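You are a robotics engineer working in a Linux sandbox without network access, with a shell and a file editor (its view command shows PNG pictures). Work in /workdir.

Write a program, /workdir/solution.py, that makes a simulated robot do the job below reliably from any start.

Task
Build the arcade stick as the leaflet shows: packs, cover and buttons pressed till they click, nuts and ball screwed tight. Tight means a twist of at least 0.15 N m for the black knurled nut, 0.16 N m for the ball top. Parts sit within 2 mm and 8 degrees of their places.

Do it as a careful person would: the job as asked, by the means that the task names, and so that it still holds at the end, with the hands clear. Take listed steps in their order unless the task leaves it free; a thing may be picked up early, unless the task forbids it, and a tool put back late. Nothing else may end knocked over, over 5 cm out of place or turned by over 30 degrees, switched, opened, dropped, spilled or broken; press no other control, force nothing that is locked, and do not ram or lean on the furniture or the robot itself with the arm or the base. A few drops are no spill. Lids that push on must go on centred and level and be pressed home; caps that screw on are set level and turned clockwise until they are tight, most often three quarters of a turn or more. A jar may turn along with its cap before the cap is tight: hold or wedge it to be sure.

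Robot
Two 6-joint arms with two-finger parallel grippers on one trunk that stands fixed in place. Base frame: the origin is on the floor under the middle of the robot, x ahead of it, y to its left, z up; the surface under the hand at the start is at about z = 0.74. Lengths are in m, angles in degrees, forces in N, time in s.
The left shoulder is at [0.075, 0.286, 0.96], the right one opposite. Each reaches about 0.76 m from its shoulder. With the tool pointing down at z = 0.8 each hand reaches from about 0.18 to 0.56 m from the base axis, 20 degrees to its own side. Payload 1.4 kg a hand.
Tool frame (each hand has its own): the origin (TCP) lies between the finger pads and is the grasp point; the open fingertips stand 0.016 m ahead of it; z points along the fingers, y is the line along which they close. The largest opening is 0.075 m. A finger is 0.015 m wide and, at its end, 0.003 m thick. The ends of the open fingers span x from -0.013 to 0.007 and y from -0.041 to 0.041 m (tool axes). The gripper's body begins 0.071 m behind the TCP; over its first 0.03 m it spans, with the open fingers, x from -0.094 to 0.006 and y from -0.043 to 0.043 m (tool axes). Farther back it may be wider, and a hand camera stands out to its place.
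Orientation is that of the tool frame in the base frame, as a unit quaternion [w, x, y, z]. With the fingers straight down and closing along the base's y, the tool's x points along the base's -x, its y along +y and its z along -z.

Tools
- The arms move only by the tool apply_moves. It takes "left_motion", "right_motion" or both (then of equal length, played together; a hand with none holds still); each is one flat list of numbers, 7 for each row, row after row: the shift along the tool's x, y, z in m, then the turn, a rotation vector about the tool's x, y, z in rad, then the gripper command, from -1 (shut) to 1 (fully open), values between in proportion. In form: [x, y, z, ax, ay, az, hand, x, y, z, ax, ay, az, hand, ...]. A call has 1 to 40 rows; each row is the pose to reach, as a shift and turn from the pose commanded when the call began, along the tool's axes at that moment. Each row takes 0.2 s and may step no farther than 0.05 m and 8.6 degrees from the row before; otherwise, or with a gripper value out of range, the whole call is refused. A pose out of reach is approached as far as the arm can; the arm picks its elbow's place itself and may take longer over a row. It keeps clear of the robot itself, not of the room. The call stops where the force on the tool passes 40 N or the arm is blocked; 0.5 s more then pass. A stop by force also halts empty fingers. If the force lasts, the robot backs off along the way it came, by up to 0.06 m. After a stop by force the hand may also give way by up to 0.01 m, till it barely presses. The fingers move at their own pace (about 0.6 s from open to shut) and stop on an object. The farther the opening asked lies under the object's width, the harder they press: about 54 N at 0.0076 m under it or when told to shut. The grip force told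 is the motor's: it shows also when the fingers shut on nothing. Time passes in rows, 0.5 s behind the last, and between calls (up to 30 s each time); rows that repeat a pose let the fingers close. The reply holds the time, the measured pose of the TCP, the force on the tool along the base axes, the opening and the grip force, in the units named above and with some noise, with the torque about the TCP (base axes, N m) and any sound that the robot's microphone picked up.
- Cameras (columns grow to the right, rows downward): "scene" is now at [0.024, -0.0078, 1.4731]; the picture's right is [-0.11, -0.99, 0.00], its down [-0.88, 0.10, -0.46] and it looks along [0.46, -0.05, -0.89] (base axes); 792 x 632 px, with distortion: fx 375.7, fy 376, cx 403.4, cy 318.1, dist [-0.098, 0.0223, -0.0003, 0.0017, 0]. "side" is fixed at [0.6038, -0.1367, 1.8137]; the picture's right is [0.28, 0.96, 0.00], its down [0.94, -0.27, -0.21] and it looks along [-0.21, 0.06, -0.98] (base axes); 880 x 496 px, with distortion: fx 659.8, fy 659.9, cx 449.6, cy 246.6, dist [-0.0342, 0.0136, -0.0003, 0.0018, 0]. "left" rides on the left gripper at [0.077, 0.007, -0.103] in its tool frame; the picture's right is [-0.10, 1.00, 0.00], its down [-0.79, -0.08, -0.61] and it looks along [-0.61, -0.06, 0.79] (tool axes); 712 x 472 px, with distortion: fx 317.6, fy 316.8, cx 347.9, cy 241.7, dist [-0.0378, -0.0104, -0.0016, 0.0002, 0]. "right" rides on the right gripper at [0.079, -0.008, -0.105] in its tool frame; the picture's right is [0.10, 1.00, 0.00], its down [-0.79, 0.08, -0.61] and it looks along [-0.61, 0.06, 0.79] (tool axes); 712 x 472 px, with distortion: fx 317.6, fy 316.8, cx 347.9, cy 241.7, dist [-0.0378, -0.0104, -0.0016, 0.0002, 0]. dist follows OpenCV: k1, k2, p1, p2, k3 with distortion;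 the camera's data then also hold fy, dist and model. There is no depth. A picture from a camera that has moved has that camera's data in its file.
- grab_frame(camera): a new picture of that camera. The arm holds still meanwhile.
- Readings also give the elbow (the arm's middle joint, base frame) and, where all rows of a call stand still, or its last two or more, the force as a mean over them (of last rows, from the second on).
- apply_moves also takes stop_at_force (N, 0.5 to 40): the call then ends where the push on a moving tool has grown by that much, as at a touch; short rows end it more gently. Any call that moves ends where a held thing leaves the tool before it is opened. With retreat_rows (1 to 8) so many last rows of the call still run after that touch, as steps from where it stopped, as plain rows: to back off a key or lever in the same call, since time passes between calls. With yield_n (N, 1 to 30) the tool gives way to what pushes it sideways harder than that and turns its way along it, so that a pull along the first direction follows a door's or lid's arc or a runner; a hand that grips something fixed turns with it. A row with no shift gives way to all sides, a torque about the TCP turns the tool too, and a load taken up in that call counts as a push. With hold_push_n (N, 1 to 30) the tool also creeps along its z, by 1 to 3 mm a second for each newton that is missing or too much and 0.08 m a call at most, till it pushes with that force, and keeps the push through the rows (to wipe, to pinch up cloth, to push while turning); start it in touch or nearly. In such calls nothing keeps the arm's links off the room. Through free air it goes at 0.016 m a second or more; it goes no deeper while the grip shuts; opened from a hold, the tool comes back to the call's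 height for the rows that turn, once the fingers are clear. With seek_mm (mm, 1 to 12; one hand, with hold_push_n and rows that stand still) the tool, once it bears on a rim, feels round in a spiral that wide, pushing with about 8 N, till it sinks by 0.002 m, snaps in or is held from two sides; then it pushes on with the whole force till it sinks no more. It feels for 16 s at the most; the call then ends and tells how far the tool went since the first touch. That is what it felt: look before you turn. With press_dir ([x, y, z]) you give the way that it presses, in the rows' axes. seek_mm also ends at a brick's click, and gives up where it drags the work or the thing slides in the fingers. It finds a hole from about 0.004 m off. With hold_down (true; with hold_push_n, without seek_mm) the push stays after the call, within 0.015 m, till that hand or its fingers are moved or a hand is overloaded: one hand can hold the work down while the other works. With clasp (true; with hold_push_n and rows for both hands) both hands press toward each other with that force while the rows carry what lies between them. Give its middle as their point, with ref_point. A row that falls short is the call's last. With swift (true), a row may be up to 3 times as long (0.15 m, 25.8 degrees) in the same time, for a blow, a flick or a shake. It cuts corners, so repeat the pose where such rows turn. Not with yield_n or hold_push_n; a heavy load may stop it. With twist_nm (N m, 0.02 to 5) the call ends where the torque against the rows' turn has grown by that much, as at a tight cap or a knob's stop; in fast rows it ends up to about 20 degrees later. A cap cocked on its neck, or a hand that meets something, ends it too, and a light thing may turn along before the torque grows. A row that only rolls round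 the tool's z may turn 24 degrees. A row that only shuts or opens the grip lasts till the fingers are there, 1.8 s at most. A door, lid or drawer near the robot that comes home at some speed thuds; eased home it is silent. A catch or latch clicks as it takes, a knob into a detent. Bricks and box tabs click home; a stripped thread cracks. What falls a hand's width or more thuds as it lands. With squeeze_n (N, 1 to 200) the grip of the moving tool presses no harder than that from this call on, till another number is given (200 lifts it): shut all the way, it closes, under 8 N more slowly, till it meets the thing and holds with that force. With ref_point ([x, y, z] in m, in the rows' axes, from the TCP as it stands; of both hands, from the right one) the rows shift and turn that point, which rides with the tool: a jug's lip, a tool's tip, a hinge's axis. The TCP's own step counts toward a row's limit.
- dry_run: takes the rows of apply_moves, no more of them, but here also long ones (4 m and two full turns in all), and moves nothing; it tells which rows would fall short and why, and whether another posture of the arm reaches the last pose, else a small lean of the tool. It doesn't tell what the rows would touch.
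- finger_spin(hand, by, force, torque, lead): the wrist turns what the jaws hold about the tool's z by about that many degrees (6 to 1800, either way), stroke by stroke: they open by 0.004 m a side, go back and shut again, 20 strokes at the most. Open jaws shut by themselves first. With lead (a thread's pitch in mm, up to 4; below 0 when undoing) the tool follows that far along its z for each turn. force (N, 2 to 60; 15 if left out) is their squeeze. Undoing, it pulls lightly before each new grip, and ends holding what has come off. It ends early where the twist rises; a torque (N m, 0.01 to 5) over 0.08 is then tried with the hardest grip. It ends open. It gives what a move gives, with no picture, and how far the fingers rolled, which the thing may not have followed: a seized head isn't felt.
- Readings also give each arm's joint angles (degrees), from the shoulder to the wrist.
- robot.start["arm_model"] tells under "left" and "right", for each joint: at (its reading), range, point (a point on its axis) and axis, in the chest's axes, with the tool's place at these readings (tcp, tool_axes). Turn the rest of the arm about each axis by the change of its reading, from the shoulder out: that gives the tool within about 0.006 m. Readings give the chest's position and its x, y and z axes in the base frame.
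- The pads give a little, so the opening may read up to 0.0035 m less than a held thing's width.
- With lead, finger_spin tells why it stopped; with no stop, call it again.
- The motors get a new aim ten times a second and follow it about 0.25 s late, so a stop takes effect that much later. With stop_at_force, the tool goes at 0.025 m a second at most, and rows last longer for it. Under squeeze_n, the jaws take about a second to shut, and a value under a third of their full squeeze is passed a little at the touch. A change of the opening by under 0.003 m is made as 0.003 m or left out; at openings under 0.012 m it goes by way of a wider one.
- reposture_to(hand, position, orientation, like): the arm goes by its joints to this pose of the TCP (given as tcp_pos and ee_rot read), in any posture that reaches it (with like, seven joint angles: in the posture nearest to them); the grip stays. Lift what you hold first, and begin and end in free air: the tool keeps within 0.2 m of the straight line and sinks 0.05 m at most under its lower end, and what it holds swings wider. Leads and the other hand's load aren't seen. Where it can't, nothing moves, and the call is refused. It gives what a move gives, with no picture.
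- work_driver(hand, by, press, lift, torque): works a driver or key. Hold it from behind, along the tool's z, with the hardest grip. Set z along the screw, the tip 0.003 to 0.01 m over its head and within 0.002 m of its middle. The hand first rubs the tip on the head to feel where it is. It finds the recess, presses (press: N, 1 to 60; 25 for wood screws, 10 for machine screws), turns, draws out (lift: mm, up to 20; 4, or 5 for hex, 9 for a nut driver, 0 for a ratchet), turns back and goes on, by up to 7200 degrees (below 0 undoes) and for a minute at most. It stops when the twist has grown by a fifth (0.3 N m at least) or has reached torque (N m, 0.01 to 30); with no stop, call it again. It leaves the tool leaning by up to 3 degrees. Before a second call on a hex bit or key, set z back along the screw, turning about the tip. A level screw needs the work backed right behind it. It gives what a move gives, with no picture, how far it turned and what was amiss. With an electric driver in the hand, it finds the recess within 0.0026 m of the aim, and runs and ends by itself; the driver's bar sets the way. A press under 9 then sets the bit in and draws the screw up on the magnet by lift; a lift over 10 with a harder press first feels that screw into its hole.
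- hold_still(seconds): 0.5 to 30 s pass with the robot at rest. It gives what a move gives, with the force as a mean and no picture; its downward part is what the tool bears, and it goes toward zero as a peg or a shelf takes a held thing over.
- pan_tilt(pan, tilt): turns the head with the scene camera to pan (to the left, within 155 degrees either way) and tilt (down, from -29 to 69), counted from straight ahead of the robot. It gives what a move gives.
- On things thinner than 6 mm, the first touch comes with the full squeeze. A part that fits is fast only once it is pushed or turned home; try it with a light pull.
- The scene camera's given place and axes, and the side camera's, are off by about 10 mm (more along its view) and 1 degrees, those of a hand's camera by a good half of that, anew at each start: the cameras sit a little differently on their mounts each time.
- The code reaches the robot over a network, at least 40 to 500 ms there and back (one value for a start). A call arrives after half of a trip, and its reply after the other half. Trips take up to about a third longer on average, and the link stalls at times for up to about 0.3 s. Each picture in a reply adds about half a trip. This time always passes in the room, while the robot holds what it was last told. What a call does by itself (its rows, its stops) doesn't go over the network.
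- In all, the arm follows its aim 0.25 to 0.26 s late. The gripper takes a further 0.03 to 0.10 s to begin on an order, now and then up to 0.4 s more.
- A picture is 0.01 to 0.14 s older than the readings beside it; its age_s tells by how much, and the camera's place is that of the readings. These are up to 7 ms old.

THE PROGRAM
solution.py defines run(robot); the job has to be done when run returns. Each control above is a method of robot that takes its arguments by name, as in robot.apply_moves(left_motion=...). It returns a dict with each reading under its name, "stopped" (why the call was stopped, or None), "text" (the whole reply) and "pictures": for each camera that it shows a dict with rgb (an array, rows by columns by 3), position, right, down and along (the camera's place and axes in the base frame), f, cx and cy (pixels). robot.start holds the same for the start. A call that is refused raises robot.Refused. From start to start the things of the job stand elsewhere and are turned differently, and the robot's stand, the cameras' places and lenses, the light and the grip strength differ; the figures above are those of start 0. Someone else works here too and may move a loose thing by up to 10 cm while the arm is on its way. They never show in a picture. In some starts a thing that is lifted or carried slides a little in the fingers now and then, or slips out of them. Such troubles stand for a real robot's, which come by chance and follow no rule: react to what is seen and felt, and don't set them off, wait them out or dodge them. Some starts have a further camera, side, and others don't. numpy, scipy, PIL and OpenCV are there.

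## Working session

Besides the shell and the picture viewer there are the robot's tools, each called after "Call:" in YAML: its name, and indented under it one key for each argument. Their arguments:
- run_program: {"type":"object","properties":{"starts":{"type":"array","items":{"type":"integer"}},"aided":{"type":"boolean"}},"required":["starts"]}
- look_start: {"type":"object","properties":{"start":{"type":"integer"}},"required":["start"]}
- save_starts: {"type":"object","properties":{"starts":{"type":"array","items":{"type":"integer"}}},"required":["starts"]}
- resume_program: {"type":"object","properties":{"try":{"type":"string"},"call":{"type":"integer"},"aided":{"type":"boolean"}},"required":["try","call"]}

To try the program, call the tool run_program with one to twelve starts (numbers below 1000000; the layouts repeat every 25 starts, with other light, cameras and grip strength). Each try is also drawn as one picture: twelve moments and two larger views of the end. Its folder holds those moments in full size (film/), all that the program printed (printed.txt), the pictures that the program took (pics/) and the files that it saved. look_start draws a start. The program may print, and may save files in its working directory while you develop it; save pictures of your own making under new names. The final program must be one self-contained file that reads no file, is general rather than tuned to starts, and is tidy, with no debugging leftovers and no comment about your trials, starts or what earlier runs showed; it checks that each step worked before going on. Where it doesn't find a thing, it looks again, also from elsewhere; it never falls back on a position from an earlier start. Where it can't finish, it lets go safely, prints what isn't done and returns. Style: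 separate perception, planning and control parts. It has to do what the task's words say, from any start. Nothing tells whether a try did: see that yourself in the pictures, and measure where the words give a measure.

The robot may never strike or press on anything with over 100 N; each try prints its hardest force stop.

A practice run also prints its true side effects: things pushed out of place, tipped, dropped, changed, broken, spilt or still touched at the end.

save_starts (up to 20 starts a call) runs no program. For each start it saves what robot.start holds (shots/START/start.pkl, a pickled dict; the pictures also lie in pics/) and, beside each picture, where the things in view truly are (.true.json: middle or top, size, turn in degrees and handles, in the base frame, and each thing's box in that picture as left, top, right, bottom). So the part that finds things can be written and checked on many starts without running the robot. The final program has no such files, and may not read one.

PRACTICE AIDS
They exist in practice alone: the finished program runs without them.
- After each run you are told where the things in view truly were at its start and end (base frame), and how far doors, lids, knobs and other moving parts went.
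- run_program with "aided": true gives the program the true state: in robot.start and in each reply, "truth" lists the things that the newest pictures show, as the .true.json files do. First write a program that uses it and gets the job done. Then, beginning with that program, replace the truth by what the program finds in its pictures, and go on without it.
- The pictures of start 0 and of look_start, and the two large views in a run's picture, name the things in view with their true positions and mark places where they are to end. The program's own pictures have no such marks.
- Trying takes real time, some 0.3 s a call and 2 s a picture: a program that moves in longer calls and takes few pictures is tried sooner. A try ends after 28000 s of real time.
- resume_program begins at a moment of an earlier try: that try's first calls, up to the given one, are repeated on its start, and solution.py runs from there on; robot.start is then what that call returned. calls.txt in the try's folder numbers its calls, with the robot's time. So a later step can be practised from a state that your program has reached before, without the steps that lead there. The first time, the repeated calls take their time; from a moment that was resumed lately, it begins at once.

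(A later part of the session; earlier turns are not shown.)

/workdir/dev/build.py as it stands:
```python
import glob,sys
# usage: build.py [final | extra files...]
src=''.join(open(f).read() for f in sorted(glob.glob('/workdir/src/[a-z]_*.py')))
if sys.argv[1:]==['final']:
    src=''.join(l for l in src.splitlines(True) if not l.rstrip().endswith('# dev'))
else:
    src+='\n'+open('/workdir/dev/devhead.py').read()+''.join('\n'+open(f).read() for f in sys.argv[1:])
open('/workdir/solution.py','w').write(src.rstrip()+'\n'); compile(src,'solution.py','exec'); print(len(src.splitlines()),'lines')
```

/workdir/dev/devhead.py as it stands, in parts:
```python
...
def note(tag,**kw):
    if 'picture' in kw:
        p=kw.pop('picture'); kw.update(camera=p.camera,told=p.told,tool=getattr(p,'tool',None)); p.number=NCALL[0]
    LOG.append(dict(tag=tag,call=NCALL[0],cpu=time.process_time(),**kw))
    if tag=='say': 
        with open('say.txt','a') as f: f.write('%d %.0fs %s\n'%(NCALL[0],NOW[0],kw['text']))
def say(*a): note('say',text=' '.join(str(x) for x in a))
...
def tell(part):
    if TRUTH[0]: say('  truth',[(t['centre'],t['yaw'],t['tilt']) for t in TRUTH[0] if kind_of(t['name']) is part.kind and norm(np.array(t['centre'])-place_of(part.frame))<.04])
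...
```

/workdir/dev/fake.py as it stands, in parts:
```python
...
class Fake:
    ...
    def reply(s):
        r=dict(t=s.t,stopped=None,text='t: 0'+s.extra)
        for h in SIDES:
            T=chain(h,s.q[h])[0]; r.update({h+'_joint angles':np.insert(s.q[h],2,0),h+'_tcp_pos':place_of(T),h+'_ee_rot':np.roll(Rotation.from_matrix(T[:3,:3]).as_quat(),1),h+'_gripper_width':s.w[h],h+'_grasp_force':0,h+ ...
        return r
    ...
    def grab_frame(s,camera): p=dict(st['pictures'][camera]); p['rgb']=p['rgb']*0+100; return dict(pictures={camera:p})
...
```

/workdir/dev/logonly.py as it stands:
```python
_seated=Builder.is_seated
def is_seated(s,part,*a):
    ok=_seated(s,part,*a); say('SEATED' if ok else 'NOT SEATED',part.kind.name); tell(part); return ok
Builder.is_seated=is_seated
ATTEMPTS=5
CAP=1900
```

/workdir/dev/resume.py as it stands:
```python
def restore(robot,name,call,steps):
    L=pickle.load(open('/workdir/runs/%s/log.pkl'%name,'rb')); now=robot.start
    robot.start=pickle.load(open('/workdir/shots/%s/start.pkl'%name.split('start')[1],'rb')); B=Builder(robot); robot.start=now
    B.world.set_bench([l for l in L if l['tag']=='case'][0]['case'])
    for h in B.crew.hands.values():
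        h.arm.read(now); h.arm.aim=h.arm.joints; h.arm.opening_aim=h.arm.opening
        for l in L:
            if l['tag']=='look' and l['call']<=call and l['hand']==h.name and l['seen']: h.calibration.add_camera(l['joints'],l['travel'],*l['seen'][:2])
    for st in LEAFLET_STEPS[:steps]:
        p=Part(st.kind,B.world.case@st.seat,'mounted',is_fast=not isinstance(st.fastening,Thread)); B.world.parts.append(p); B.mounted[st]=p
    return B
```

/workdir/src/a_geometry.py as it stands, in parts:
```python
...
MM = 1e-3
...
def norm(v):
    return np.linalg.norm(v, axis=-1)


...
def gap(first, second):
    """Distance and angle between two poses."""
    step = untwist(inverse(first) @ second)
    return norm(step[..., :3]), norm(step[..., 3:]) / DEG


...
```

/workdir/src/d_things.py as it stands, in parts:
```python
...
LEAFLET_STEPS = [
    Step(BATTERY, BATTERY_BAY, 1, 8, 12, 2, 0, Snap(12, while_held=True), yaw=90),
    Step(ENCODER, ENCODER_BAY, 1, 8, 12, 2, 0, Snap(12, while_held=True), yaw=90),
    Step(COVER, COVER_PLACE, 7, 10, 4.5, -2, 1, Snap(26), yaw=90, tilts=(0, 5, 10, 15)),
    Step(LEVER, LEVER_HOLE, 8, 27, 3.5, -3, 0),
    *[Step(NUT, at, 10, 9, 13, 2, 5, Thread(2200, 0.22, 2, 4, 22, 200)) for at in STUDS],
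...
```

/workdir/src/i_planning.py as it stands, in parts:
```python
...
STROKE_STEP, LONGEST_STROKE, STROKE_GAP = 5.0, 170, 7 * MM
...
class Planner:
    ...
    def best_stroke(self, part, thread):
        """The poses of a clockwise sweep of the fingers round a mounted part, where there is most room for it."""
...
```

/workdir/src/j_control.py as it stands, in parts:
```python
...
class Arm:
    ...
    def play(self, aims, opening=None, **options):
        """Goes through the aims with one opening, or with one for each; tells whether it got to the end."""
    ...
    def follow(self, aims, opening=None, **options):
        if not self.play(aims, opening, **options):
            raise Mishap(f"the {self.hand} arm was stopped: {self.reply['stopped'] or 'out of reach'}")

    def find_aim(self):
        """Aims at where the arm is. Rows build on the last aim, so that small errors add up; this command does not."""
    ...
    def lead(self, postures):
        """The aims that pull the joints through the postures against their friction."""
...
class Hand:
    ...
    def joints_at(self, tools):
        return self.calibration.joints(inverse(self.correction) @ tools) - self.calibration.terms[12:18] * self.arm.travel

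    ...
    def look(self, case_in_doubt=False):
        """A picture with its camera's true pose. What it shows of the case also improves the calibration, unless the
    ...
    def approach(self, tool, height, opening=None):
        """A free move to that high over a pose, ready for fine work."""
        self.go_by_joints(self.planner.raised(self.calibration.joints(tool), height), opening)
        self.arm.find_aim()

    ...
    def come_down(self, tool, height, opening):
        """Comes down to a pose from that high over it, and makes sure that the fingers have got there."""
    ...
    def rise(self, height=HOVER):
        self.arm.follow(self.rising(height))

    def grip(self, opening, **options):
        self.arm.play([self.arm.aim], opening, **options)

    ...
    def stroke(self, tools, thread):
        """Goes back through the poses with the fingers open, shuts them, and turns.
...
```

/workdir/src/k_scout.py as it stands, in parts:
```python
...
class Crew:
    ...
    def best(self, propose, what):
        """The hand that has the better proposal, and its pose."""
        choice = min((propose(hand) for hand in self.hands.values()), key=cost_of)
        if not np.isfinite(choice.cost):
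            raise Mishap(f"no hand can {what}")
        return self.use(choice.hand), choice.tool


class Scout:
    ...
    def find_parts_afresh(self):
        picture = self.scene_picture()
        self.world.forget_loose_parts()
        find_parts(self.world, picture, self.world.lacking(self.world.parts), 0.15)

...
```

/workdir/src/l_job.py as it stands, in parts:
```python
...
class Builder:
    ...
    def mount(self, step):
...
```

```bash
cd /workdir; grep -n "Thread(" runs/014_start351/solution.py; grep -n "def stroke" -A22 runs/014_start351/solution.py | cut -c1-200; for d in runs/014_start*; do echo $d; grep "stroke\|truth\|screw\|left the tool\|crack" $d/say.txt | awk '/screw/{print} /stroke/{last=$0} /truth/{if(last){print last; last=""}; print} /left the tool|crack/{print}' | grep -v ">> apply_moves stopped" | sed 's/lag \[[^]]*\]//' | cut -c1-130 | head -42; done 2>/dev/null | head -230
```

```text
565:    *[Step(NUT, at, 10, 9, 2, 5, Thread(2200, 0.15, 2, 4, 22, 200)) for at in STUDS],
568:    Step(BALL, LEVER_HOLE, 51, 9, 2, 6, Thread(2200, 0.16, 2, 9, 35, 15)),
1960:    def stroke(self, tools, thread):
1961-        """Goes back through the poses with the fingers open, shuts them, and turns; gives the twist at the end."""
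1962-        arm, opening = self.arm, thread.width * MM + 2 * STROKE_GAP
1963-        postures = self.joints_at(tools[np.linspace(0, len(tools) - 1, len(tools) // 4 + 2).round().astype(int)])
1964-        back = postures[::-1] if norm(arm.joints - postures[-1]) < norm(arm.joints - postures[0]) else postures[:1]
1965-        aims = arm.lead(np.vstack([back, postures[[0, 0]], postures]))
1966-        arm.follow([arm.aim, *aims], [opening] * (len(back) + 3) + [0] * len(postures), swift=True, squeeze_n=thread.squeeze)
1967-        lag, sweep = arm.aim - arm.joints, postures[-1] - postures[-2]
1968-        say("stroke", "lag", lag, "work %.2f" % (STIFFNESS * lag @ sweep / gap(*chain(self.name, postures[-2:])[0])[1]), arm.reply[self.name + "_ft_torque"], arm.reply[self.name + "_wrist_force"]
1969-        return STIFFNESS * lag @ sweep / gap(*chain(self.name, postures[-2:])[0])[1]
1970-
1971-    def recover(self):
1972-        """Gets clear after a mishap. A part that is no longer between the fingers will have to be looked for."""
1973-        if self.part is not None:
1974-            self.grip(0, squeeze_n=FULL_SQUEEZE)
1975-            if not self.has_width():
1976-                self.part.frame = self.load
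1977-                self.world.lose(self.part)
1978-                self.part = None
1979-        if self.part is None:
1980-            self.grip(self.arm.opening + 2 * RELEASE_GAP)
1981-        self.arm.play(self.rising(np.clip(FREE_AIR - self.tool[2, 3], 0, 0.045)))
1982-# ======================================================================================================================
runs/014_start350
144 294s   truth [([0.374, 0.003, 0.806], -90.0, 0)]
162 340s screw left sweep 210.0 lean 0
174 424s stroke  work 1.03 [-0.1, -0.12, 0.01] [2.4, -2.4, 0.7] 0.0202 [-0.67 -2.45 -1.04]
175 424s   truth [([0.415, 0.002, 0.808], 5.0, 0)]
176 433s stroke  work 0.93 [-0.03, 0.06, 0.48] [2.3, -3.4, 0.1] 0.0205 [ 0.28 -1.36 -0.57]
177 433s   truth [([0.415, 0.002, 0.808], -166.0, 0)]
178 441s MISHAP the left arm was stopped: stopped in row 30 (left hand): the held thing left the tool; the commanded pose is now t
180 444s screw left sweep 210.0 lean 0
185 456s MISHAP the left arm was stopped: stopped in row 15 (left hand): the held thing left the tool; the commanded pose is now t
187 459s screw left sweep 210.0 lean 0
192 471s MISHAP the left arm was stopped: stopped in row 14 (left hand): the held thing left the tool; the commanded pose is now t
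194 474s screw left sweep 210.0 lean 0
199 486s MISHAP the left arm was stopped: stopped in row 15 (left hand): the held thing left the tool; the commanded pose is now t
289 707s screw right sweep 230.0 lean 7
300 786s stroke  work 0.39 [-0.16, 0.02, 0.11] [1.6, -0.6, 1.4] 0.0041 [ 9.25 -7.46 -3.62]
301 786s   truth []
302 795s stroke  work 0.34 [-0.15, 0.15, 0.13] [4.9, 3.1, -0.1] 0.0041 [10.02 -6.77 -3.32]
303 795s   truth []
304 805s stroke  work 0.33 [-0.19, 0.04, 0.14] [2.6, -0.2, 0.4] 0.0041 [ 9.36 -7.76 -3.4 ]
305 805s   truth []
306 814s stroke  work 0.34 [-0.16, 0.12, 0.09] [3.1, 2.4, 0.2] 0.0041 [10.12 -7.28 -3.5 ]
307 814s   truth []
308 824s stroke  work 0.35 [-0.13, 0.03, 0.09] [3.1, 2.5, 1.5] 0.0041 [ 8.71 -5.19 -3.66]
309 824s   truth []
310 834s stroke  work 0.36 [-0.12, 0.04, 0.06] [2.1, 0.9, 0.2] 0.0041 [ 8.63 -6.79 -3.94]
311 834s   truth []
312 844s stroke  work 0.39 [-0.14, 0.14, 0.1] [4.1, 2.9, -0.2] 0.0041 [ 9.65 -7.05 -3.51]
313 844s   truth []
314 853s stroke  work 0.37 [-0.13, 0.07, 0.12] [2.5, 1.4, 0.6] 0.0041 [ 8.85 -6.86 -3.73]
315 853s   truth []
316 863s stroke  work 0.32 [-0.2, 0.15, 0.15] [4.5, 4.3, -0.7] 0.0041 [ 8.92 -5.78 -3.66]
317 863s   truth []
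318 872s stroke  work 0.33 [-0.12, 0.0, 0.12] [2.2, -0.6, 0.7] 0.0041 [ 8.96 -7.47 -3.82]
319 872s   truth []
320 882s stroke  work 0.31 [-0.18, 0.09, 0.14] [4.1, 2.6, -1.1] 0.0041 [ 8.7  -5.09 -3.46]
321 882s   truth []
322 892s stroke  work 0.34 [-0.14, 0.03, 0.13] [1.3, 0.2, 1.1] 0.0041 [ 7.92 -5.49 -3.76]
323 892s   truth []
324 901s stroke  work 0.32 [-0.22, 0.16, 0.12] [5.0, 2.4, 0.3] 0.0041 [ 9.24 -6.65 -3.61]
325 901s   truth []
332 914s   truth []
355 972s   truth [([0.365, -0.011, 0.815], 129.0, 0)]
runs/014_start351
106 187s   truth [([0.373, 0.203, 0.806], -90.0, 0)]
144 280s screw left sweep 230.0 lean 0
155 355s stroke  work 0.19 [-0.07, 0.12, 0.06] [-0.4, -1.0, -0.7] 0.0204 [-1.01 -2.    0.53]
156 355s   truth [([0.415, 0.202, 0.808], -175.0, 0)]
157 363s stroke  work 0.73 [0.13, 0.21, 0.27] [5.2, -1.6, -0.5] 0.0207 [-0.3  -1.74  0.01]
158 363s   truth [([0.415, 0.202, 0.808], 22.0, 0)]
159 371s MISHAP the left arm was stopped: stopped in row 34 (left hand): the held thing left the tool; the commanded pose is now t
161 373s screw left sweep 230.0 lean 0
166 387s stroke  work 0.64 [-0.09, -0.01, 0.3] [-1.0, -0.9, -0.3] 0.0207 [-0.73 -0.84  1.07]
167 387s   truth [([0.415, 0.202, 0.808], 20.0, 0)]
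168 395s MISHAP the left arm was stopped: stopped in row 33 (left hand): the held thing left the tool; the commanded pose is now t
170 398s screw left sweep 230.0 lean 0
175 410s MISHAP the left arm was stopped: stopped in row 17 (left hand): the held thing left the tool; the commanded pose is now t
177 412s screw left sweep 230.0 lean 0
182 425s MISHAP the left arm was stopped: stopped in row 17 (left hand): the held thing left the tool; the commanded pose is now t
203 458s screw left sweep 230.0 lean 8
221 540s stroke  work 0.20 [-0.31, -0.02, 0.04] [0.5, -0.6, 0.5] 0.0207 [-2.3  -1.11  0.88]
222 540s   truth [([0.329, 0.202, 0.808], -104.0, 0)]
224 550s stroke  work 0.13 [0.05, 0.22, 0.05] [1.5, -0.8, -0.2] 0.0204 [-2.09 -1.03  0.33]
225 550s   truth [([0.329, 0.202, 0.808], 25.0, 0)]
227 560s stroke  work 0.36 [-0.04, -0.07, 0.14] [0.5, -0.5, -1.8] 0.0204 [-1.47 -0.2   0.83]
228 560s   truth [([0.329, 0.202, 0.808], -39.0, 0)]
230 570s stroke  work 0.37 [-0.02, -0.03, 0.15] [0.3, -0.1, 0.0] 0.0207 [-1.28 -0.74  0.89]
231 570s   truth [([0.329, 0.202, 0.808], -41.0, 0)]
235 574s   truth [([0.329, 0.202, 0.808], -41.0, 0)]
300 718s   truth [([0.371, 0.203, 0.815], -21.0, 0)]
317 751s   truth [([0.371, 0.203, 0.802], -88.0, 0)]
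340 801s screw left sweep 240.0 lean 0
351 880s stroke  work 0.52 [-0.02, -0.1, 0.02] [-0.4, -0.6, 0.2] 0.0333 [-0.43 -0.42  1.19]
352 880s   truth [([0.371, 0.203, 0.85], -39.0, 0)]
353 889s MISHAP the left arm was stopped: stopped in row 32 (left hand): the held thing left the tool; the commanded pose is now t
355 892s screw left sweep 240.0 lean 0
360 905s MISHAP the left arm was stopped: stopped in row 15 (left hand): the held thing left the tool; the commanded pose is now t
362 908s screw left sweep 240.0 lean 0
367 921s MISHAP the left arm was stopped: stopped in row 20 (left hand): the held thing left the tool; the commanded pose is now t
369 924s screw left sweep 240.0 lean 0
374 939s MISHAP the left arm was stopped: stopped in row 20 (left hand): the held thing left the tool; the commanded pose is now t
runs/014_start352
344 664s   truth [([0.473, 0.203, 0.806], -90.0, 0)]
395 783s screw left sweep 230.0 lean 8
406 862s stroke  work 0.27 [-0.01, -0.07, 0.04] [6.4, -1.6, 0.7] 0.0205 [-0.64 -0.29 -3.17]
407 862s   truth [([0.515, 0.202, 0.808], 156.0, 0)]
408 872s stroke  work 0.67 [-0.1, -0.2, 0.48] [-2.5, -0.7, 0.4] 0.0205 [-1.29  0.08 -2.23]
409 872s   truth [([0.515, 0.202, 0.808], -73.0, 0)]
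410 882s stroke  work 0.38 [-0.02, 0.02, 0.21] [-0.2, 0.0, 0.4] 0.0205 [-0.86  1.16 -1.44]
411 882s   truth [([0.515, 0.202, 0.808], -87.0, 0)]
412 892s stroke  work 0.37 [0.02, 0.34, 0.17] [6.8, -1.7, 0.4] 0.0208 [-0.67 -0.88 -1.19]
413 892s   truth [([0.515, 0.202, 0.808], -89.0, 0)]
417 898s   truth [([0.515, 0.202, 0.808], -89.0, 0)]
483 1055s screw left sweep 230.0 lean 8
494 1134s stroke  work 0.12 [-0.12, -0.02, 0.04] [2.7, -0.2, 0.5] 0.0205 [-0.85  0.14 -0.55]
495 1134s   truth [([0.431, 0.202, 0.809], 139.0, 0)]
496 1144s stroke  work 0.23 [-0.07, 0.06, 0.04] [3.9, -0.5, 0.0] 0.0208 [ 0.11  1.06 -0.14]
497 1144s   truth [([0.431, 0.202, 0.808], -91.0, 0)]
498 1153s stroke  work 0.54 [0.04, 0.19, 0.35] [5.0, -1.8, 0.2] 0.0208 [-0.13 -0.25  0.56]
499 1153s   truth [([0.431, 0.202, 0.808], 177.0, 0)]
500 1163s stroke  work 0.63 [-0.08, -0.03, 0.4] [4.1, -1.6, -0.7] 0.0208 [-0.83 -0.68 -0.62]
501 1163s   truth [([0.431, 0.202, 0.808], 175.0, 0)]
505 1168s   truth [([0.431, 0.202, 0.808], 175.0, 0)]
525 1217s   truth [([0.473, 0.202, 0.815], 4.0, 0)]
545 1259s   truth [([0.473, 0.203, 0.802], -71.0, 0)]
573 1321s screw left sweep 235.0 lean 0
584 1402s stroke  work 0.60 [-0.14, -0.22, 0.03] [-1.2, -0.8, 0.7] 0.0338 [-2.26 -1.85 -1.65]
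585 1402s   truth [([0.472, 0.202, 0.85], 78.0, 0)]
586 1412s stroke  work 0.96 [0.02, -0.05, 0.27] [0.1, -0.9, 2.7] 0.033 [-2.66 -2.54 -2.31]
587 1412s   truth [([0.472, 0.202, 0.85], -142.0, 0)]
588 1420s MISHAP the left arm was stopped: stopped in row 29 (left hand): the held thing left the tool; the commanded pose is now 
590 1423s screw left sweep 235.0 lean 0
595 1436s MISHAP the left arm was stopped: stopped in row 13 (left hand): the held thing left the tool; the commanded pose is now 
597 1440s screw left sweep 235.0 lean 0
602 1453s MISHAP the left arm was stopped: stopped in row 14 (left hand): the held thing left the tool; the commanded pose is now 
604 1456s screw left sweep 235.0 lean 0
609 1470s MISHAP the left arm was stopped: stopped in row 13 (left hand): the held thing left the tool; the commanded pose is now 
runs/014_start353
271 483s   truth [([0.474, 0.002, 0.806], -90.0, 0)]
289 524s screw right sweep 140.0 lean 30
306 618s stroke  work 2.73 [0.05, 0.01, 0.09] [-5.2, -6.1, 0.4] 0.004 [0.52 0.89 1.94]
307 618s   truth [([0.538, 0.027, 0.805], 95.0, 180)]
308 625s stroke  work -0.86 [-0.06, 0.03, 0.06] [-4.2, -4.3, -0.1] 0.004 [0.3  1.39 0.83]
309 625s   truth [([0.539, 0.028, 0.805], 95.0, 180)]
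310 632s stroke  work 3.48 [-0.03, 0.06, 0.02] [1.7, 1.4, -0.3] 0.004 [0.3  1.09 1.06]
311 632s   truth [([0.538, 0.028, 0.805], 94.0, 180)]
312 639s stroke  work 1.64 [-0.03, 0.15, 0.03] [3.2, 3.5, 0.8] 0.004 [-0.41  2.25  0.78]
313 639s   truth [([0.538, 0.028, 0.805], 94.0, 180)]
314 646s stroke  work 2.68 [-0.01, 0.04, -0.01] [-4.5, -5.2, -0.3] 0.004 [0.92 0.59 3.19]
315 646s   truth [([0.538, 0.028, 0.805], 94.0, 180)]
316 652s stroke  work 2.55 [0.0, 0.02, 0.05] [-5.6, -4.8, -0.7] 0.004 [-0.5   1.83 -0.72]
317 652s   truth [([0.538, 0.028, 0.805], 94.0, 180)]
323 660s   truth [([0.538, 0.028, 0.805], 94.0, 180)]
348 724s screw right sweep 230.0 lean 8
359 802s stroke  work 0.23 [0.07, -0.36, 0.11] [0.5, 0.4, -0.2] 0.0205 [-0.64 -1.24 -1.25]
360 802s   truth [([0.431, 0.002, 0.808], 153.0, 0)]
361 812s stroke  work 0.61 [-0.08, 0.03, 0.46] [5.3, 3.3, 0.1] 0.0208 [ 0.78 -1.67 -1.31]
362 812s   truth [([0.431, 0.002, 0.808], -18.0, 0)]
363 822s stroke  work 0.68 [-0.04, -0.15, 0.47] [-1.5, -0.9, -0.5] 0.0205 [-0.63 -1.97 -0.87]
364 822s   truth [([0.431, 0.002, 0.808], -19.0, 0)]
365 831s stroke  work 0.73 [-0.06, -0.09, 0.38] [4.4, 2.3, 0.3] 0.0205 [ 0.49 -2.35 -0.85]
366 831s   truth [([0.431, 0.002, 0.808], -20.0, 0)]
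370 837s   truth [([0.431, 0.002, 0.808], -21.0, 0)]
411 924s   truth [([0.473, 0.003, 0.815], 140.0, 0)]
429 969s   truth [([0.473, 0.002, 0.802], 91.0, 0)]
452 1023s screw right sweep 155.0 lean 15
466 1110s stroke  work -0.61 [0.17, -0.05, 0.04] [0.4, -0.4, 0.5] 0.0338 [0.78 1.33 0.8 ]
467 1110s   truth [([0.473, 0.003, 0.851], 113.0, 0)]
468 1118s stroke  work 1.37 [-0.07, 0.14, 0.07] [-2.6, -3.1, 0.4] 0.0338 [-0.34  1.09 -1.24]
469 1118s   truth [([0.473, 0.003, 0.85], -41.0, 0)]
470 1125s stroke  work 1.16 [0.08, 0.03, 0.05] [0.8, -1.9, -0.4] 0.0335 [-0.29  1.8  -2.42]
471 1125s   truth [([0.473, 0.003, 0.85], 163.0, 0)]
472 1133s stroke  work 1.29 [0.07, -0.04, 0.28] [-4.9, -4.7, -0.2] 0.0335 [-2.42  2.35  1.07]
473 1133s   truth [([0.473, 0.003, 0.85], 120.0, 0)]
474 1140s stroke  work 1.64 [0.07, -0.01, 0.18] [-4.7, -4.6, 0.3] 0.0335 [-1.63  1.97  0.84]
475 1140s   truth [([0.473, 0.003, 0.85], 120.0, 0)]
476 1148s stroke  work 1.40 [0.08, 0.0, 0.24] [-5.7, -4.7, -0.7] 0.0335 [-2.51  2.65  0.37]
477 1148s   truth [([0.473, 0.003, 0.85], 120.0, 0)]
481 1152s   truth [([0.473, 0.003, 0.85], 120.0, 0)]
runs/014_start354
148 316s   truth [([0.474, 0.002, 0.806], 90.0, 0)]
166 355s screw left sweep 140.0 lean 23
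182 448s stroke  work -3.75 [0.02, 0.03, 0.12] [-6.2, 1.9, 0.5] 0.0042 [ 11.67 -11.13  11.51]
183 448s   truth []
184 455s stroke  work -2.42 [-0.06, -0.01, 0.12] [-5.4, 1.9, 0.4] 0.0042 [ 11.08 -10.84  11.02]
185 455s   truth []
186 462s stroke  work -1.34 [-0.07, 0.09, 0.04] [-1.9, 0.4, -0.1] 0.0042 [ 12.57 -11.43  14.45]
187 462s   truth []
188 469s stroke  work -2.83 [-0.06, -0.02, 0.1] [-5.7, 2.2, 0.1] 0.0042 [ 11.18 -10.94  11.03]
189 469s   truth []
190 476s stroke  work -2.11 [-0.05, 0.04, 0.09] [-5.3, 1.8, 1.4] 0.0042 [ 11.21 -10.71  11.9 ]
191 476s   truth []
192 483s stroke  work -3.00 [0.08, 0.06, 0.0] [0.3, -1.4, 1.0] 0.0042 [ 12.75 -12.18  14.16]
193 483s   truth []
200 496s   truth []
344 810s screw left sweep 230.0 lean 8
355 888s stroke  work 0.36 [-0.3, -0.31, 0.04] [4.6, -3.1, -0.9] 0.0205 [ 2.    2.11 -1.34]
356 888s   truth [([0.431, 0.003, 0.808], -27.0, 0)]
357 898s stroke  work 0.66 [-0.11, -0.16, 0.35] [1.9, -2.7, -0.4] 0.0204 [2.47 2.82 0.27]
358 898s   truth [([0.432, 0.003, 0.808], 104.0, 0)]
359 908s stroke  work 0.57 [-0.12, 0.05, 0.25] [2.0, -2.2, 0.4] 0.0203 [ 0.77  0.74 -0.14]
360 908s   truth [([0.432, 0.003, 0.808], 71.0, 0)]
361 917s MISHAP the left arm was stopped: stopped in row 38 (left hand): the held thing left the tool; the commanded pose is now t
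559 1447s   truth [([0.474, 0.003, 0.815], -42.0, 0)]
577 1491s   truth [([0.474, 0.003, 0.802], 102.0, 0)]
599 1538s screw left sweep 185.0 lean 15
613 1641s stroke  work 0.96 [0.0, 0.01, 0.06] [-1.6, 0.3, -1.4] 0.0 [-0.7  -0.72  0.34]
614 1641s   truth [([0.497, -0.005, 0.854], 44.0, 0)]
615 1651s stroke  work 1.41 [-0.01, -0.06, 0.02] [-4.7, 3.5, -1.6] 0.0 [-0.6  -0.06 -0.17]
616 1651s   truth [([0.497, -0.005, 0.853], -37.0, 0)]
617 1662s stroke  work 0.72 [-0.02, -0.02, 0.02] [-7.2, 3.9, -0.8] 0.0 [-0.33 -0.45  1.82]
618 1662s   truth [([0.497, -0.005, 0.853], -114.0, 0)]
619 1672s stroke  work 0.95 [0.03, -0.09, 0.01] [-7.4, 4.1, -1.3] 0.0 [-0.82 -0.33  0.25]
620 1672s   truth [([0.497, -0.005, 0.853], 176.0, 0)]
621 1683s stroke  work 0.06 [-0.04, -0.02, 0.02] [1.7, -1.2, 0.0] 0.0 [ 1.42 -1.44  2.15]
622 1683s   truth [([0.497, -0.005, 0.853], 112.0, 0)]
623 1693s stroke  work 0.39 [-0.01, -0.04, 0.02] [-6.0, 2.5, -0.6] 0.0 [ 0.15 -0.71  0.14]
624 1693s   truth [([0.497, -0.005, 0.853], 53.0, 0)]
625 1703s stroke  work 0.68 [0.0, -0.02, 0.06] [-6.2, 3.6, -1.1] 0.0 [-0.15 -0.62  0.63]
626 1703s   truth [([0.497, -0.005, 0.853], -8.0, 0)]
627 1713s stroke  work 0.65 [0.01, -0.06, 0.06] [-5.9, 3.2, -0.6] 0.0 [ 0.44 -0.75  0.59]
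628 1713s   truth [([0.497, -0.005, 0.852], -64.0, 0)]
runs/014_start355
105 199s   truth [([0.373, 0.152, 0.806], -90.0, 0)]
131 263s screw left sweep 225.0 lean 0
146 346s stroke  work 0.49 [-0.03, 0.35, 0.04] [4.1, -1.3, 0.3] 0.0208 [ 0.18 -0.72  0.44]
147 346s   truth [([0.415, 0.152, 0.809], 52.0, 0)]
148 355s stroke  work 0.61 [-0.25, -0.16, 0.09] [-0.6, 1.1, 0.7] 0.0202 [ 0.05 -0.08  0.02]
149 355s   truth [([0.415, 0.152, 0.808], -174.0, 0)]
150 365s stroke  work 0.92 [-0.07, 0.31, 0.34] [0.1, -0.2, 1.2] 0.0205 [-0.57 -0.9   1.09]
151 365s   truth [([0.415, 0.152, 0.808], 46.0, 0)]
152 372s MISHAP the left arm was stopped: stopped in row 31 (left hand): the held thing left the tool; the commanded pose is now t
154 375s screw left sweep 225.0 lean 0
159 387s MISHAP the left arm was stopped: stopped in row 15 (left hand): the held thing left the tool; the commanded pose is now t
161 390s screw left sweep 225.0 lean 0
166 402s MISHAP the left arm was stopped: stopped in row 14 (left hand): the held thing left the tool; the commanded pose is now t
168 404s screw left sweep 225.0 lean 0
173 417s MISHAP the left arm was stopped: stopped in row 18 (left hand): the held thing left the tool; the commanded pose is now t
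212 506s screw left sweep 230.0 lean 8
223 585s stroke  work 0.20 [0.03, 0.17, 0.02] [3.8, -2.8, -0.1] 0.0205 [ 0.43 -3.65  1.61]
224 585s   truth [([0.333, 0.15, 0.808], -48.0, 0)]
225 595s stroke  work 0.14 [-0.12, 0.08, 0.1] [0.1, -0.2, 0.2] 0.0202 [-0.37 -2.75 -0.08]
226 595s   truth [([0.333, 0.15, 0.808], 80.0, 0)]
227 604s stroke  work 0.52 [0.1, 0.29, 0.36] [4.6, -2.1, -0.4] 0.0208 [ 2.48 -1.97  1.53]
228 604s   truth [([0.333, 0.15, 0.808], 7.0, 0)]
229 614s stroke  work 0.62 [0.02, 0.16, 0.45] [2.6, -1.7, -0.1] 0.0208 [ 2.19 -1.36  1.72]
230 614s   truth [([0.333, 0.15, 0.808], 5.0, 0)]
237 627s   truth [([0.333, 0.15, 0.808], 5.0, 0)]
275 710s   truth [([0.376, 0.151, 0.815], 75.0, 0)]
runs/014_start356
```

```bash
cd /workdir; cat > /tmp/r2.py <<'EOF'
def probe(B,step):
    part=B.mounted[step]; thread=step.fastening
    hand,tools=B.crew.best(lambda hand: hand.planner.best_stroke(part, thread),'x'); arm=hand.arm
    opening=thread.width*MM+2*STROKE_GAP
    hand.approach(tools[0], 0.045, opening); hand.look(); hand.come_down(tools[0], 0.025, opening)
    def truth():
        hand.robot.grab_frame(camera=hand.name); note('extra'); tell(part)
    stops=0
    for n in range(20):
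        a,w=hand.stroke(tools,thread); stops=stops+1 if w else 0
        if w: truth()
        if stops==2: break
    def regrip(i,squeeze):
        arm.find_aim(); hand.grip(opening); P=hand.joints_at(tools); j=norm(P-arm.joints).argmin()
        arm.follow(arm.lead(P[np.linspace(j,i,abs(i-j)+2).round().astype(int)])); arm.find_aim(); hand.grip(0,squeeze_n=squeeze); truth()
    def slow(idx):
        P=hand.joints_at(tools); aims=arm.lead(P[idx])
        for n,(i,aim) in enumerate(zip(idx,aims)):
            if not arm.play([aim]): arm.find_aim()
            say('slow',i*5,'tool %.1f'%gap(tools[0],hand.tool)[1],'tz',arm.reply[hand.name+'_ft_torque'][2],'lag6 %.2f'%(arm.aim-arm.joints)[5],arm.opening,arm.reply[hand.name+'_grasp_force'])
            if n%5==4: truth()
    regrip(20,200); slow(list(range(19,-1,-1))); slow(list(range(1,30)))
    regrip(0,200); slow(list(range(1,11)))
    hand.grip(opening); hand.rise(0.045)
def main(robot):
    B=restore(robot,'014_start351',144,5)
    probe(B,LEAFLET_STEPS[4]); B.scout.find_parts_afresh(); B.mount(LEAFLET_STEPS[8]); probe(B,LEAFLET_STEPS[8])
CAP=1100
EOF
python3 dev/build.py dev/logonly.py dev/resume.py /tmp/r2.py
```

```text
2564 lines
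```

Call:
resume_program:
  try: "014_start351"
  call: 144
  aided: true

```text
start 351: the program ran to its end; ended at 718 s after 288 calls; force stops 0; side effects: none; picture: runs/017_start351/film.png
truly, at the start (base frame, m): lever unit middle [0.445, 0.325, 0.782], turned -90.0 degrees; shaft sleeve middle [0.387, 0.47, 0.762], turned 24.0 degrees; dust washer middle [0.335, 0.365, 0.758], turned -90.0 degrees; battery pack middle [0.49, 0.437, 0.757], turned -67.0 degrees; encoder module middle [0.397, 0.42, 0.757], turned -90.0 degrees; bay cover middle [0.24, 0.344, 0.755], turned 84.0 degrees; black knurled nut middle [0.253, 0.159, 0.755], turned 8.0 degrees; black knurled nut middle [0.341, 0.319, 0.755], turned 83.0 degrees; ball top middle [0.246, 0.448, 0.765], turned -73.0 degrees; small white button middle [0.375, -0.229, 0.762], turned -137.0 degrees; small orange button middle [0.261, -0.24, 0.762], turned 95.0 degrees; small white button middle [0.441, -0.152, 0.762], turned 134.0 degrees; large red button middle [0.254, 0.052, 0.762], turned 18.0 degrees; large yellow button middle [0.454, -0.083, 0.762], turned 158.0 degrees; large green button middle [0.254, -0.028, 0.762], turned 153.0 degrees; large blue button middle [0.316, -0.235, 0.762], turned -15.0 degrees
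truly, at the end (base frame, m): lever unit middle [0.373, 0.203, 0.806], turned -90.0 degrees; shaft sleeve middle [0.387, 0.47, 0.762], turned 24.0 degrees; dust washer middle [0.335, 0.365, 0.758], turned -90.0 degrees; bay cover middle [0.463, 0.187, 0.805], turned -90.0 degrees; black knurled nut middle [0.253, 0.159, 0.755], turned 8.0 degrees; black knurled nut middle [0.415, 0.202, 0.808], turned 24.0 degrees; ball top middle [0.373, 0.203, 0.85], turned -73.0 degrees; small white button middle [0.375, -0.229, 0.762], turned -138.0 degrees; small orange button middle [0.261, -0.24, 0.762], turned 95.0 degrees; small white button middle [0.441, -0.152, 0.762], turned 134.0 degrees; large red button middle [0.254, 0.052, 0.762], turned 18.0 degrees; large yellow button middle [0.454, -0.083, 0.762], turned 158.0 degrees; large green button middle [0.254, -0.028, 0.762], turned 153.0 degrees; large blue button middle [0.316, -0.235, 0.762], turned -16.0 degrees; large green button middle [0.388, -0.09, 0.762], turned -82.0 degrees; large blue button middle [0.445, -0.275, 0.758], turned 55.0 degrees
```

```bash
cd /workdir; cut -c1-150 runs/017_start351/say.txt | grep -v "identify\|held \|at grasp\|seated \|stroke 170" | sed 's/lag \[[^]]*\]//'
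```

```text
41 387s    >> apply_moves stopped in row 9 (left hand): the torque grew by the amount asked; the commanded pose is now the measured one 
41 387s stroke 115.0 False  [0.03, 0.07, -0.06] [-1.1, 0.3, -1.0] 0.0207 [-0.2  -1.01 -0.24] [-2.3  -1.66 -0.74]
42 387s   truth [([0.415, 0.202, 0.808], 54.0, 0)]
45 393s    >> apply_moves stopped in row 3 (left hand): the torque grew by the amount asked; the commanded pose is now the measured one 
45 393s stroke 10.0 False  [0.01, -0.24, -0.1] [2.2, -1.1, 0.6] 0.0204 [0.29 0.41 1.31] [-0.27 -3.03  0.84]
46 393s   truth [([0.415, 0.202, 0.808], 48.0, 0)]
52 402s   truth [([0.415, 0.202, 0.808], 48.0, 0)]
53 403s slow 95 tool 96.4 tz -0.18 lag6 1.80 0.0204 51.3
54 404s slow 90 tool 91.7 tz -0.18 lag6 1.80 0.0204 50.9
55 404s slow 85 tool 86.6 tz -0.13 lag6 1.55 0.0204 50.6
56 405s slow 80 tool 81.4 tz -0.11 lag6 1.49 0.0204 50.9
57 406s slow 75 tool 76.4 tz -0.12 lag6 1.38 0.0204 50.6
58 406s   truth [([0.415, 0.202, 0.808], 71.0, 0)]
59 407s slow 70 tool 71.0 tz -0.1 lag6 1.04 0.0204 50.8
60 408s slow 65 tool 65.8 tz -0.06 lag6 0.90 0.0204 50.7
61 408s slow 60 tool 60.6 tz -0.03 lag6 0.70 0.0204 50.9
62 409s slow 55 tool 55.8 tz -0.01 lag6 0.72 0.0204 50.7
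63 410s slow 50 tool 50.8 tz -0.06 lag6 0.78 0.0204 51.0
64 410s   truth [([0.415, 0.202, 0.808], 97.0, 0)]
65 411s slow 45 tool 45.7 tz -0.04 lag6 0.66 0.0204 51.0
66 412s slow 40 tool 41.0 tz -0.05 lag6 0.94 0.0204 50.9
67 413s slow 35 tool 35.5 tz -0.09 lag6 0.45 0.0204 51.1
68 414s slow 30 tool 30.4 tz -0.05 lag6 0.29 0.0204 51.5
69 414s slow 25 tool 25.5 tz -0.02 lag6 0.50 0.0204 51.0
70 414s   truth [([0.415, 0.202, 0.808], 122.0, 0)]
71 415s slow 20 tool 20.9 tz -0.04 lag6 0.81 0.0204 50.8
72 416s slow 15 tool 15.8 tz -0.03 lag6 0.64 0.0204 50.9
73 417s slow 10 tool 10.5 tz -0.05 lag6 0.27 0.0204 50.6
74 418s slow 5 tool 5.7 tz -0.09 lag6 0.44 0.0204 51.4
75 418s slow 0 tool 0.9 tz -0.06 lag6 0.37 0.0204 51.1
76 418s   truth [([0.415, 0.202, 0.808], 148.0, 0)]
77 419s slow 5 tool 5.0 tz 0.04 lag6 -0.42 0.0204 51.3
78 420s slow 10 tool 9.9 tz 0.04 lag6 -0.37 0.0204 51.0
79 421s slow 15 tool 14.6 tz 0.08 lag6 -0.77 0.0204 50.9
80 422s slow 20 tool 19.4 tz 0.03 lag6 -0.87 0.0204 51.1
81 423s slow 25 tool 24.5 tz 0.03 lag6 -0.67 0.0204 51.2
82 423s   truth [([0.415, 0.202, 0.808], 124.0, 0)]
83 424s slow 30 tool 29.2 tz 0.06 lag6 -0.95 0.0204 50.9
84 424s slow 35 tool 34.5 tz 0.07 lag6 -0.70 0.0204 51.0
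85 425s slow 40 tool 39.4 tz 0.01 lag6 -0.73 0.0204 51.3
86 426s slow 45 tool 44.5 tz 0.09 lag6 -0.64 0.0204 51.4
87 427s slow 50 tool 49.4 tz 0.06 lag6 -0.58 0.0204 51.5
88 427s   truth [([0.415, 0.202, 0.808], 99.0, 0)]
89 428s slow 55 tool 54.1 tz -0.02 lag6 -0.87 0.0204 50.6
90 429s slow 60 tool 59.4 tz 0.08 lag6 -0.63 0.0204 51.1
91 429s slow 65 tool 64.2 tz 0.12 lag6 -0.82 0.0204 50.9
92 430s slow 70 tool 69.1 tz 0.04 lag6 -1.00 0.0204 51.4
93 431s slow 75 tool 73.9 tz 0.08 lag6 -1.12 0.0204 50.8
94 431s   truth [([0.415, 0.202, 0.808], 76.0, 0)]
95 432s slow 80 tool 78.7 tz 0.11 lag6 -1.34 0.0204 51.0
96 433s slow 85 tool 83.5 tz 0.16 lag6 -1.55 0.0204 50.6
97 434s slow 90 tool 88.4 tz 0.15 lag6 -1.60 0.0204 50.8
98 434s slow 95 tool 93.1 tz 0.15 lag6 -1.86 0.0204 51.1
99 435s slow 100 tool 97.9 tz 0.24 lag6 -2.11 0.0204 51.0
100 435s   truth [([0.415, 0.202, 0.808], 52.0, 0)]
101 436s slow 105 tool 102.7 tz 0.22 lag6 -2.30 0.0204 51.0
102 437s slow 110 tool 107.6 tz 0.29 lag6 -2.36 0.0204 50.5
103 438s slow 115 tool 112.0 tz 0.28 lag6 -2.89 0.0204 51.2
104 439s slow 120 tool 117.1 tz 0.29 lag6 -2.86 0.0204 51.3
105 439s slow 125 tool 121.9 tz 0.39 lag6 -2.96 0.0204 51.2
106 439s   truth [([0.415, 0.202, 0.808], 32.0, 0)]
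107 440s slow 130 tool 126.7 tz 0.39 lag6 -3.14 0.0204 51.1
108 441s slow 135 tool 131.7 tz 0.45 lag6 -3.19 0.0207 51.2
109 442s slow 140 tool 137.3 tz 0.2 lag6 -2.69 0.0207 51.4
110 443s slow 145 tool 143.1 tz 0.22 lag6 -1.89 0.0207 50.7
116 454s   truth [([0.415, 0.202, 0.808], 26.0, 0)]
117 454s slow 5 tool 3.6 tz 0.18 lag6 -1.80 0.0204 51.0
118 455s slow 10 tool 7.7 tz 0.34 lag6 -2.59 0.0204 50.7
119 456s slow 15 tool 12.5 tz 0.46 lag6 -2.74 0.0207 50.7
120 457s slow 20 tool 17.1 tz 0.31 lag6 -2.75 0.0207 51.1
121 458s slow 25 tool 23.1 tz 0.26 lag6 -1.70 0.0207 51.5
122 458s   truth [([0.415, 0.202, 0.808], 25.0, 0)]
123 459s slow 30 tool 28.6 tz 0.09 lag6 -1.29 0.0204 50.8
124 460s slow 35 tool 33.4 tz 0.13 lag6 -1.57 0.0204 51.1
125 460s slow 40 tool 37.3 tz 0.36 lag6 -2.51 0.0204 50.8
126 461s slow 45 tool 41.5 tz 0.41 lag6 -3.09 0.0204 50.9
127 462s slow 50 tool 47.1 tz 0.31 lag6 -2.76 0.0207 51.0
128 462s   truth [([0.415, 0.202, 0.808], 24.0, 0)]
133 468s case [395.45 109.3  814.59] support 0.74
135 474s bore False 0.01 shown 999 turned 0 tilt 0 [ 0.01  0.01 -0.04]
137 477s bore False 0.10 shown 997 turned 0 tilt 0 [-1.2   0.33  0.97]
137 477s take ball top left cost 0.0 lean 0 width 0.035 skew 0
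140 481s bore False -0.00 shown 1003 turned 0 tilt 0 [-0.02 -0.3   0.5 ]
142 487s gripped 0.0329 50.5 0.035
148 498s bore True 1.65 shown 995 turned 1 tilt 75 [ 0.3  -0.87  0.37]
149 500s hover cost 0.0 lean 1
153 512s lowered to 2.0 [-0.69 -0.87  6.05  0.03 -0.17 -0.23] [0.4, 1.4, 4.7]
156 523s pull 1.1409469355347923 [1.3, -0.1, -10.3]
199 639s    >> apply_moves stopped in row 7 (left hand): the torque grew by the amount asked; the commanded pose is now the measured one 
199 639s stroke 80.0 False  [-0.21, 0.05, -0.2] [0.9, 0.1, -0.3] 0.0329 [-2.09 -1.75  0.77] [-6.95 -0.99  0.51]
200 639s   truth [([0.373, 0.203, 0.85], -64.0, 0)]
203 644s    >> apply_moves stopped in row 3 (left hand): the torque grew by the amount asked; the commanded pose is now the measured one 
203 644s stroke 5.0 False  [0.03, 0.08, -0.12] [2.0, -1.3, 1.3] 0.0333 [-0.22  0.85 -0.14] [-1.7  -4.01 -0.19]
204 644s   truth [([0.373, 0.203, 0.85], -67.0, 0)]
210 654s   truth [([0.373, 0.203, 0.85], -67.0, 0)]
211 655s slow 95 tool 96.9 tz -0.29 lag6 2.24 0.0333 51.1
212 655s slow 90 tool 92.2 tz -0.24 lag6 2.24 0.0333 51.2
213 656s slow 85 tool 86.5 tz -0.21 lag6 1.79 0.0333 51.0
214 657s slow 80 tool 81.2 tz -0.12 lag6 1.44 0.0333 51.1
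215 658s slow 75 tool 75.9 tz -0.06 lag6 1.13 0.0333 51.1
216 658s   truth [([0.373, 0.203, 0.85], -43.0, 0)]
217 659s slow 70 tool 71.0 tz -0.09 lag6 1.26 0.0333 51.3
218 660s slow 65 tool 65.9 tz -0.02 lag6 1.21 0.0333 50.4
219 660s slow 60 tool 60.9 tz -0.03 lag6 1.16 0.0333 50.6
220 661s slow 55 tool 56.1 tz -0.1 lag6 1.38 0.0333 50.4
221 662s slow 50 tool 50.7 tz -0.06 lag6 0.89 0.0333 51.4
222 662s   truth [([0.373, 0.203, 0.85], -18.0, 0)]
223 663s slow 45 tool 46.0 tz -0.06 lag6 1.16 0.0333 51.2
224 664s slow 40 tool 40.9 tz -0.04 lag6 0.99 0.0333 51.4
225 665s slow 35 tool 36.1 tz -0.09 lag6 1.20 0.0333 51.6
226 666s slow 30 tool 30.5 tz -0.03 lag6 0.75 0.0333 51.6
227 666s slow 25 tool 25.8 tz -0.05 lag6 0.86 0.0333 51.1
228 666s   truth [([0.373, 0.203, 0.85], 7.0, 0)]
229 667s slow 20 tool 21.1 tz -0.05 lag6 1.09 0.0333 50.4
230 668s slow 15 tool 15.9 tz -0.05 lag6 0.94 0.0333 50.7
231 669s slow 10 tool 10.9 tz -0.07 lag6 0.98 0.0333 51.4
232 670s slow 5 tool 5.9 tz -0.06 lag6 0.93 0.0333 51.1
233 671s slow 0 tool 0.9 tz -0.02 lag6 0.83 0.0333 50.8
234 671s   truth [([0.373, 0.203, 0.85], 32.0, 0)]
235 672s slow 5 tool 4.8 tz 0.05 lag6 -0.72 0.0333 51.2
236 672s slow 10 tool 10.0 tz 0.06 lag6 -0.43 0.0333 51.1
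237 673s slow 15 tool 15.1 tz 0.07 lag6 -0.33 0.0333 50.6
238 674s slow 20 tool 19.6 tz 0.06 lag6 -0.80 0.0333 50.8
239 675s slow 25 tool 24.3 tz 0.05 lag6 -0.79 0.0333 51.6
240 675s   truth [([0.373, 0.203, 0.85], 8.0, 0)]
241 676s slow 30 tool 29.3 tz 0.04 lag6 -0.94 0.0333 51.2
242 677s slow 35 tool 34.4 tz 0.05 lag6 -0.80 0.0333 51.0
243 678s slow 40 tool 39.1 tz 0.05 lag6 -1.11 0.0333 50.8
244 678s slow 45 tool 44.4 tz 0.04 lag6 -0.86 0.0333 51.2
245 679s slow 50 tool 49.2 tz 0.08 lag6 -1.01 0.0333 51.2
246 679s   truth [([0.373, 0.203, 0.85], -16.0, 0)]
247 680s slow 55 tool 54.4 tz 0.08 lag6 -0.79 0.0333 50.9
248 681s slow 60 tool 59.4 tz 0.05 lag6 -0.79 0.0333 51.1
249 682s slow 65 tool 64.0 tz 0.02 lag6 -1.18 0.0333 50.9
250 683s slow 70 tool 69.4 tz 0.08 lag6 -0.63 0.0333 50.4
251 684s slow 75 tool 74.0 tz 0.06 lag6 -1.12 0.0333 50.9
252 684s   truth [([0.373, 0.203, 0.85], -41.0, 0)]
253 685s slow 80 tool 79.2 tz 0.05 lag6 -0.93 0.0333 50.7
254 686s slow 85 tool 83.8 tz 0.15 lag6 -1.31 0.0333 51.4
255 686s slow 90 tool 88.6 tz 0.15 lag6 -1.40 0.0333 51.1
256 687s slow 95 tool 93.2 tz 0.23 lag6 -1.91 0.0333 51.0
257 688s slow 100 tool 97.9 tz 0.3 lag6 -2.16 0.0333 50.7
258 688s   truth [([0.373, 0.203, 0.85], -65.0, 0)]
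259 689s slow 105 tool 102.7 tz 0.36 lag6 -2.30 0.0333 50.5
260 690s slow 110 tool 106.2 tz 0.64 lag6 -3.56 0.0333 50.8
261 690s slow 115 tool 108.0 tz 1.03 lag6 -6.52 0.0333 51.6
262 691s slow 120 tool 114.5 tz 0.74 lag6 -5.22 0.0329 50.5
263 692s slow 125 tool 120.0 tz 0.73 lag6 -4.68 0.0326 50.9
264 692s   truth [([0.373, 0.203, 0.85], -73.0, 0)]
265 693s slow 130 tool 123.6 tz 1.02 lag6 -5.89 0.0326 50.9
266 694s slow 135 tool 127.0 tz 1.18 lag6 -7.47 0.0326 51.1
267 695s slow 140 tool 132.5 tz 1.24 lag6 -7.02 0.0329 50.9
268 696s slow 145 tool 138.1 tz 0.94 lag6 -6.64 0.0329 50.9
274 706s   truth [([0.373, 0.203, 0.85], -73.0, 0)]
275 708s slow 5 tool 2.1 tz 0.55 lag6 -3.15 0.0326 50.5
276 708s slow 10 tool 4.4 tz 1.0 lag6 -5.75 0.0326 50.6
277 709s slow 15 tool 8.0 tz 1.03 lag6 -6.78 0.0326 50.8
278 710s slow 20 tool 12.2 tz 1.05 lag6 -7.21 0.0329 51.0
279 711s slow 25 tool 17.6 tz 1.06 lag6 -6.61 0.0329 50.6
280 711s   truth [([0.373, 0.203, 0.85], -73.0, 0)]
281 712s slow 30 tool 23.2 tz 0.88 lag6 -5.92 0.0329 51.1
282 712s slow 35 tool 29.1 tz 0.74 lag6 -5.29 0.0326 50.5
283 713s slow 40 tool 33.5 tz 0.94 lag6 -5.72 0.0322 48.5
284 714s slow 45 tool 36.4 tz 1.2 lag6 -7.50 0.0326 50.4
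285 715s slow 50 tool 40.7 tz 1.21 lag6 -8.12 0.0326 50.7
286 715s   truth [([0.373, 0.203, 0.85], -73.0, 0)]
288 718s END cpu 13
```

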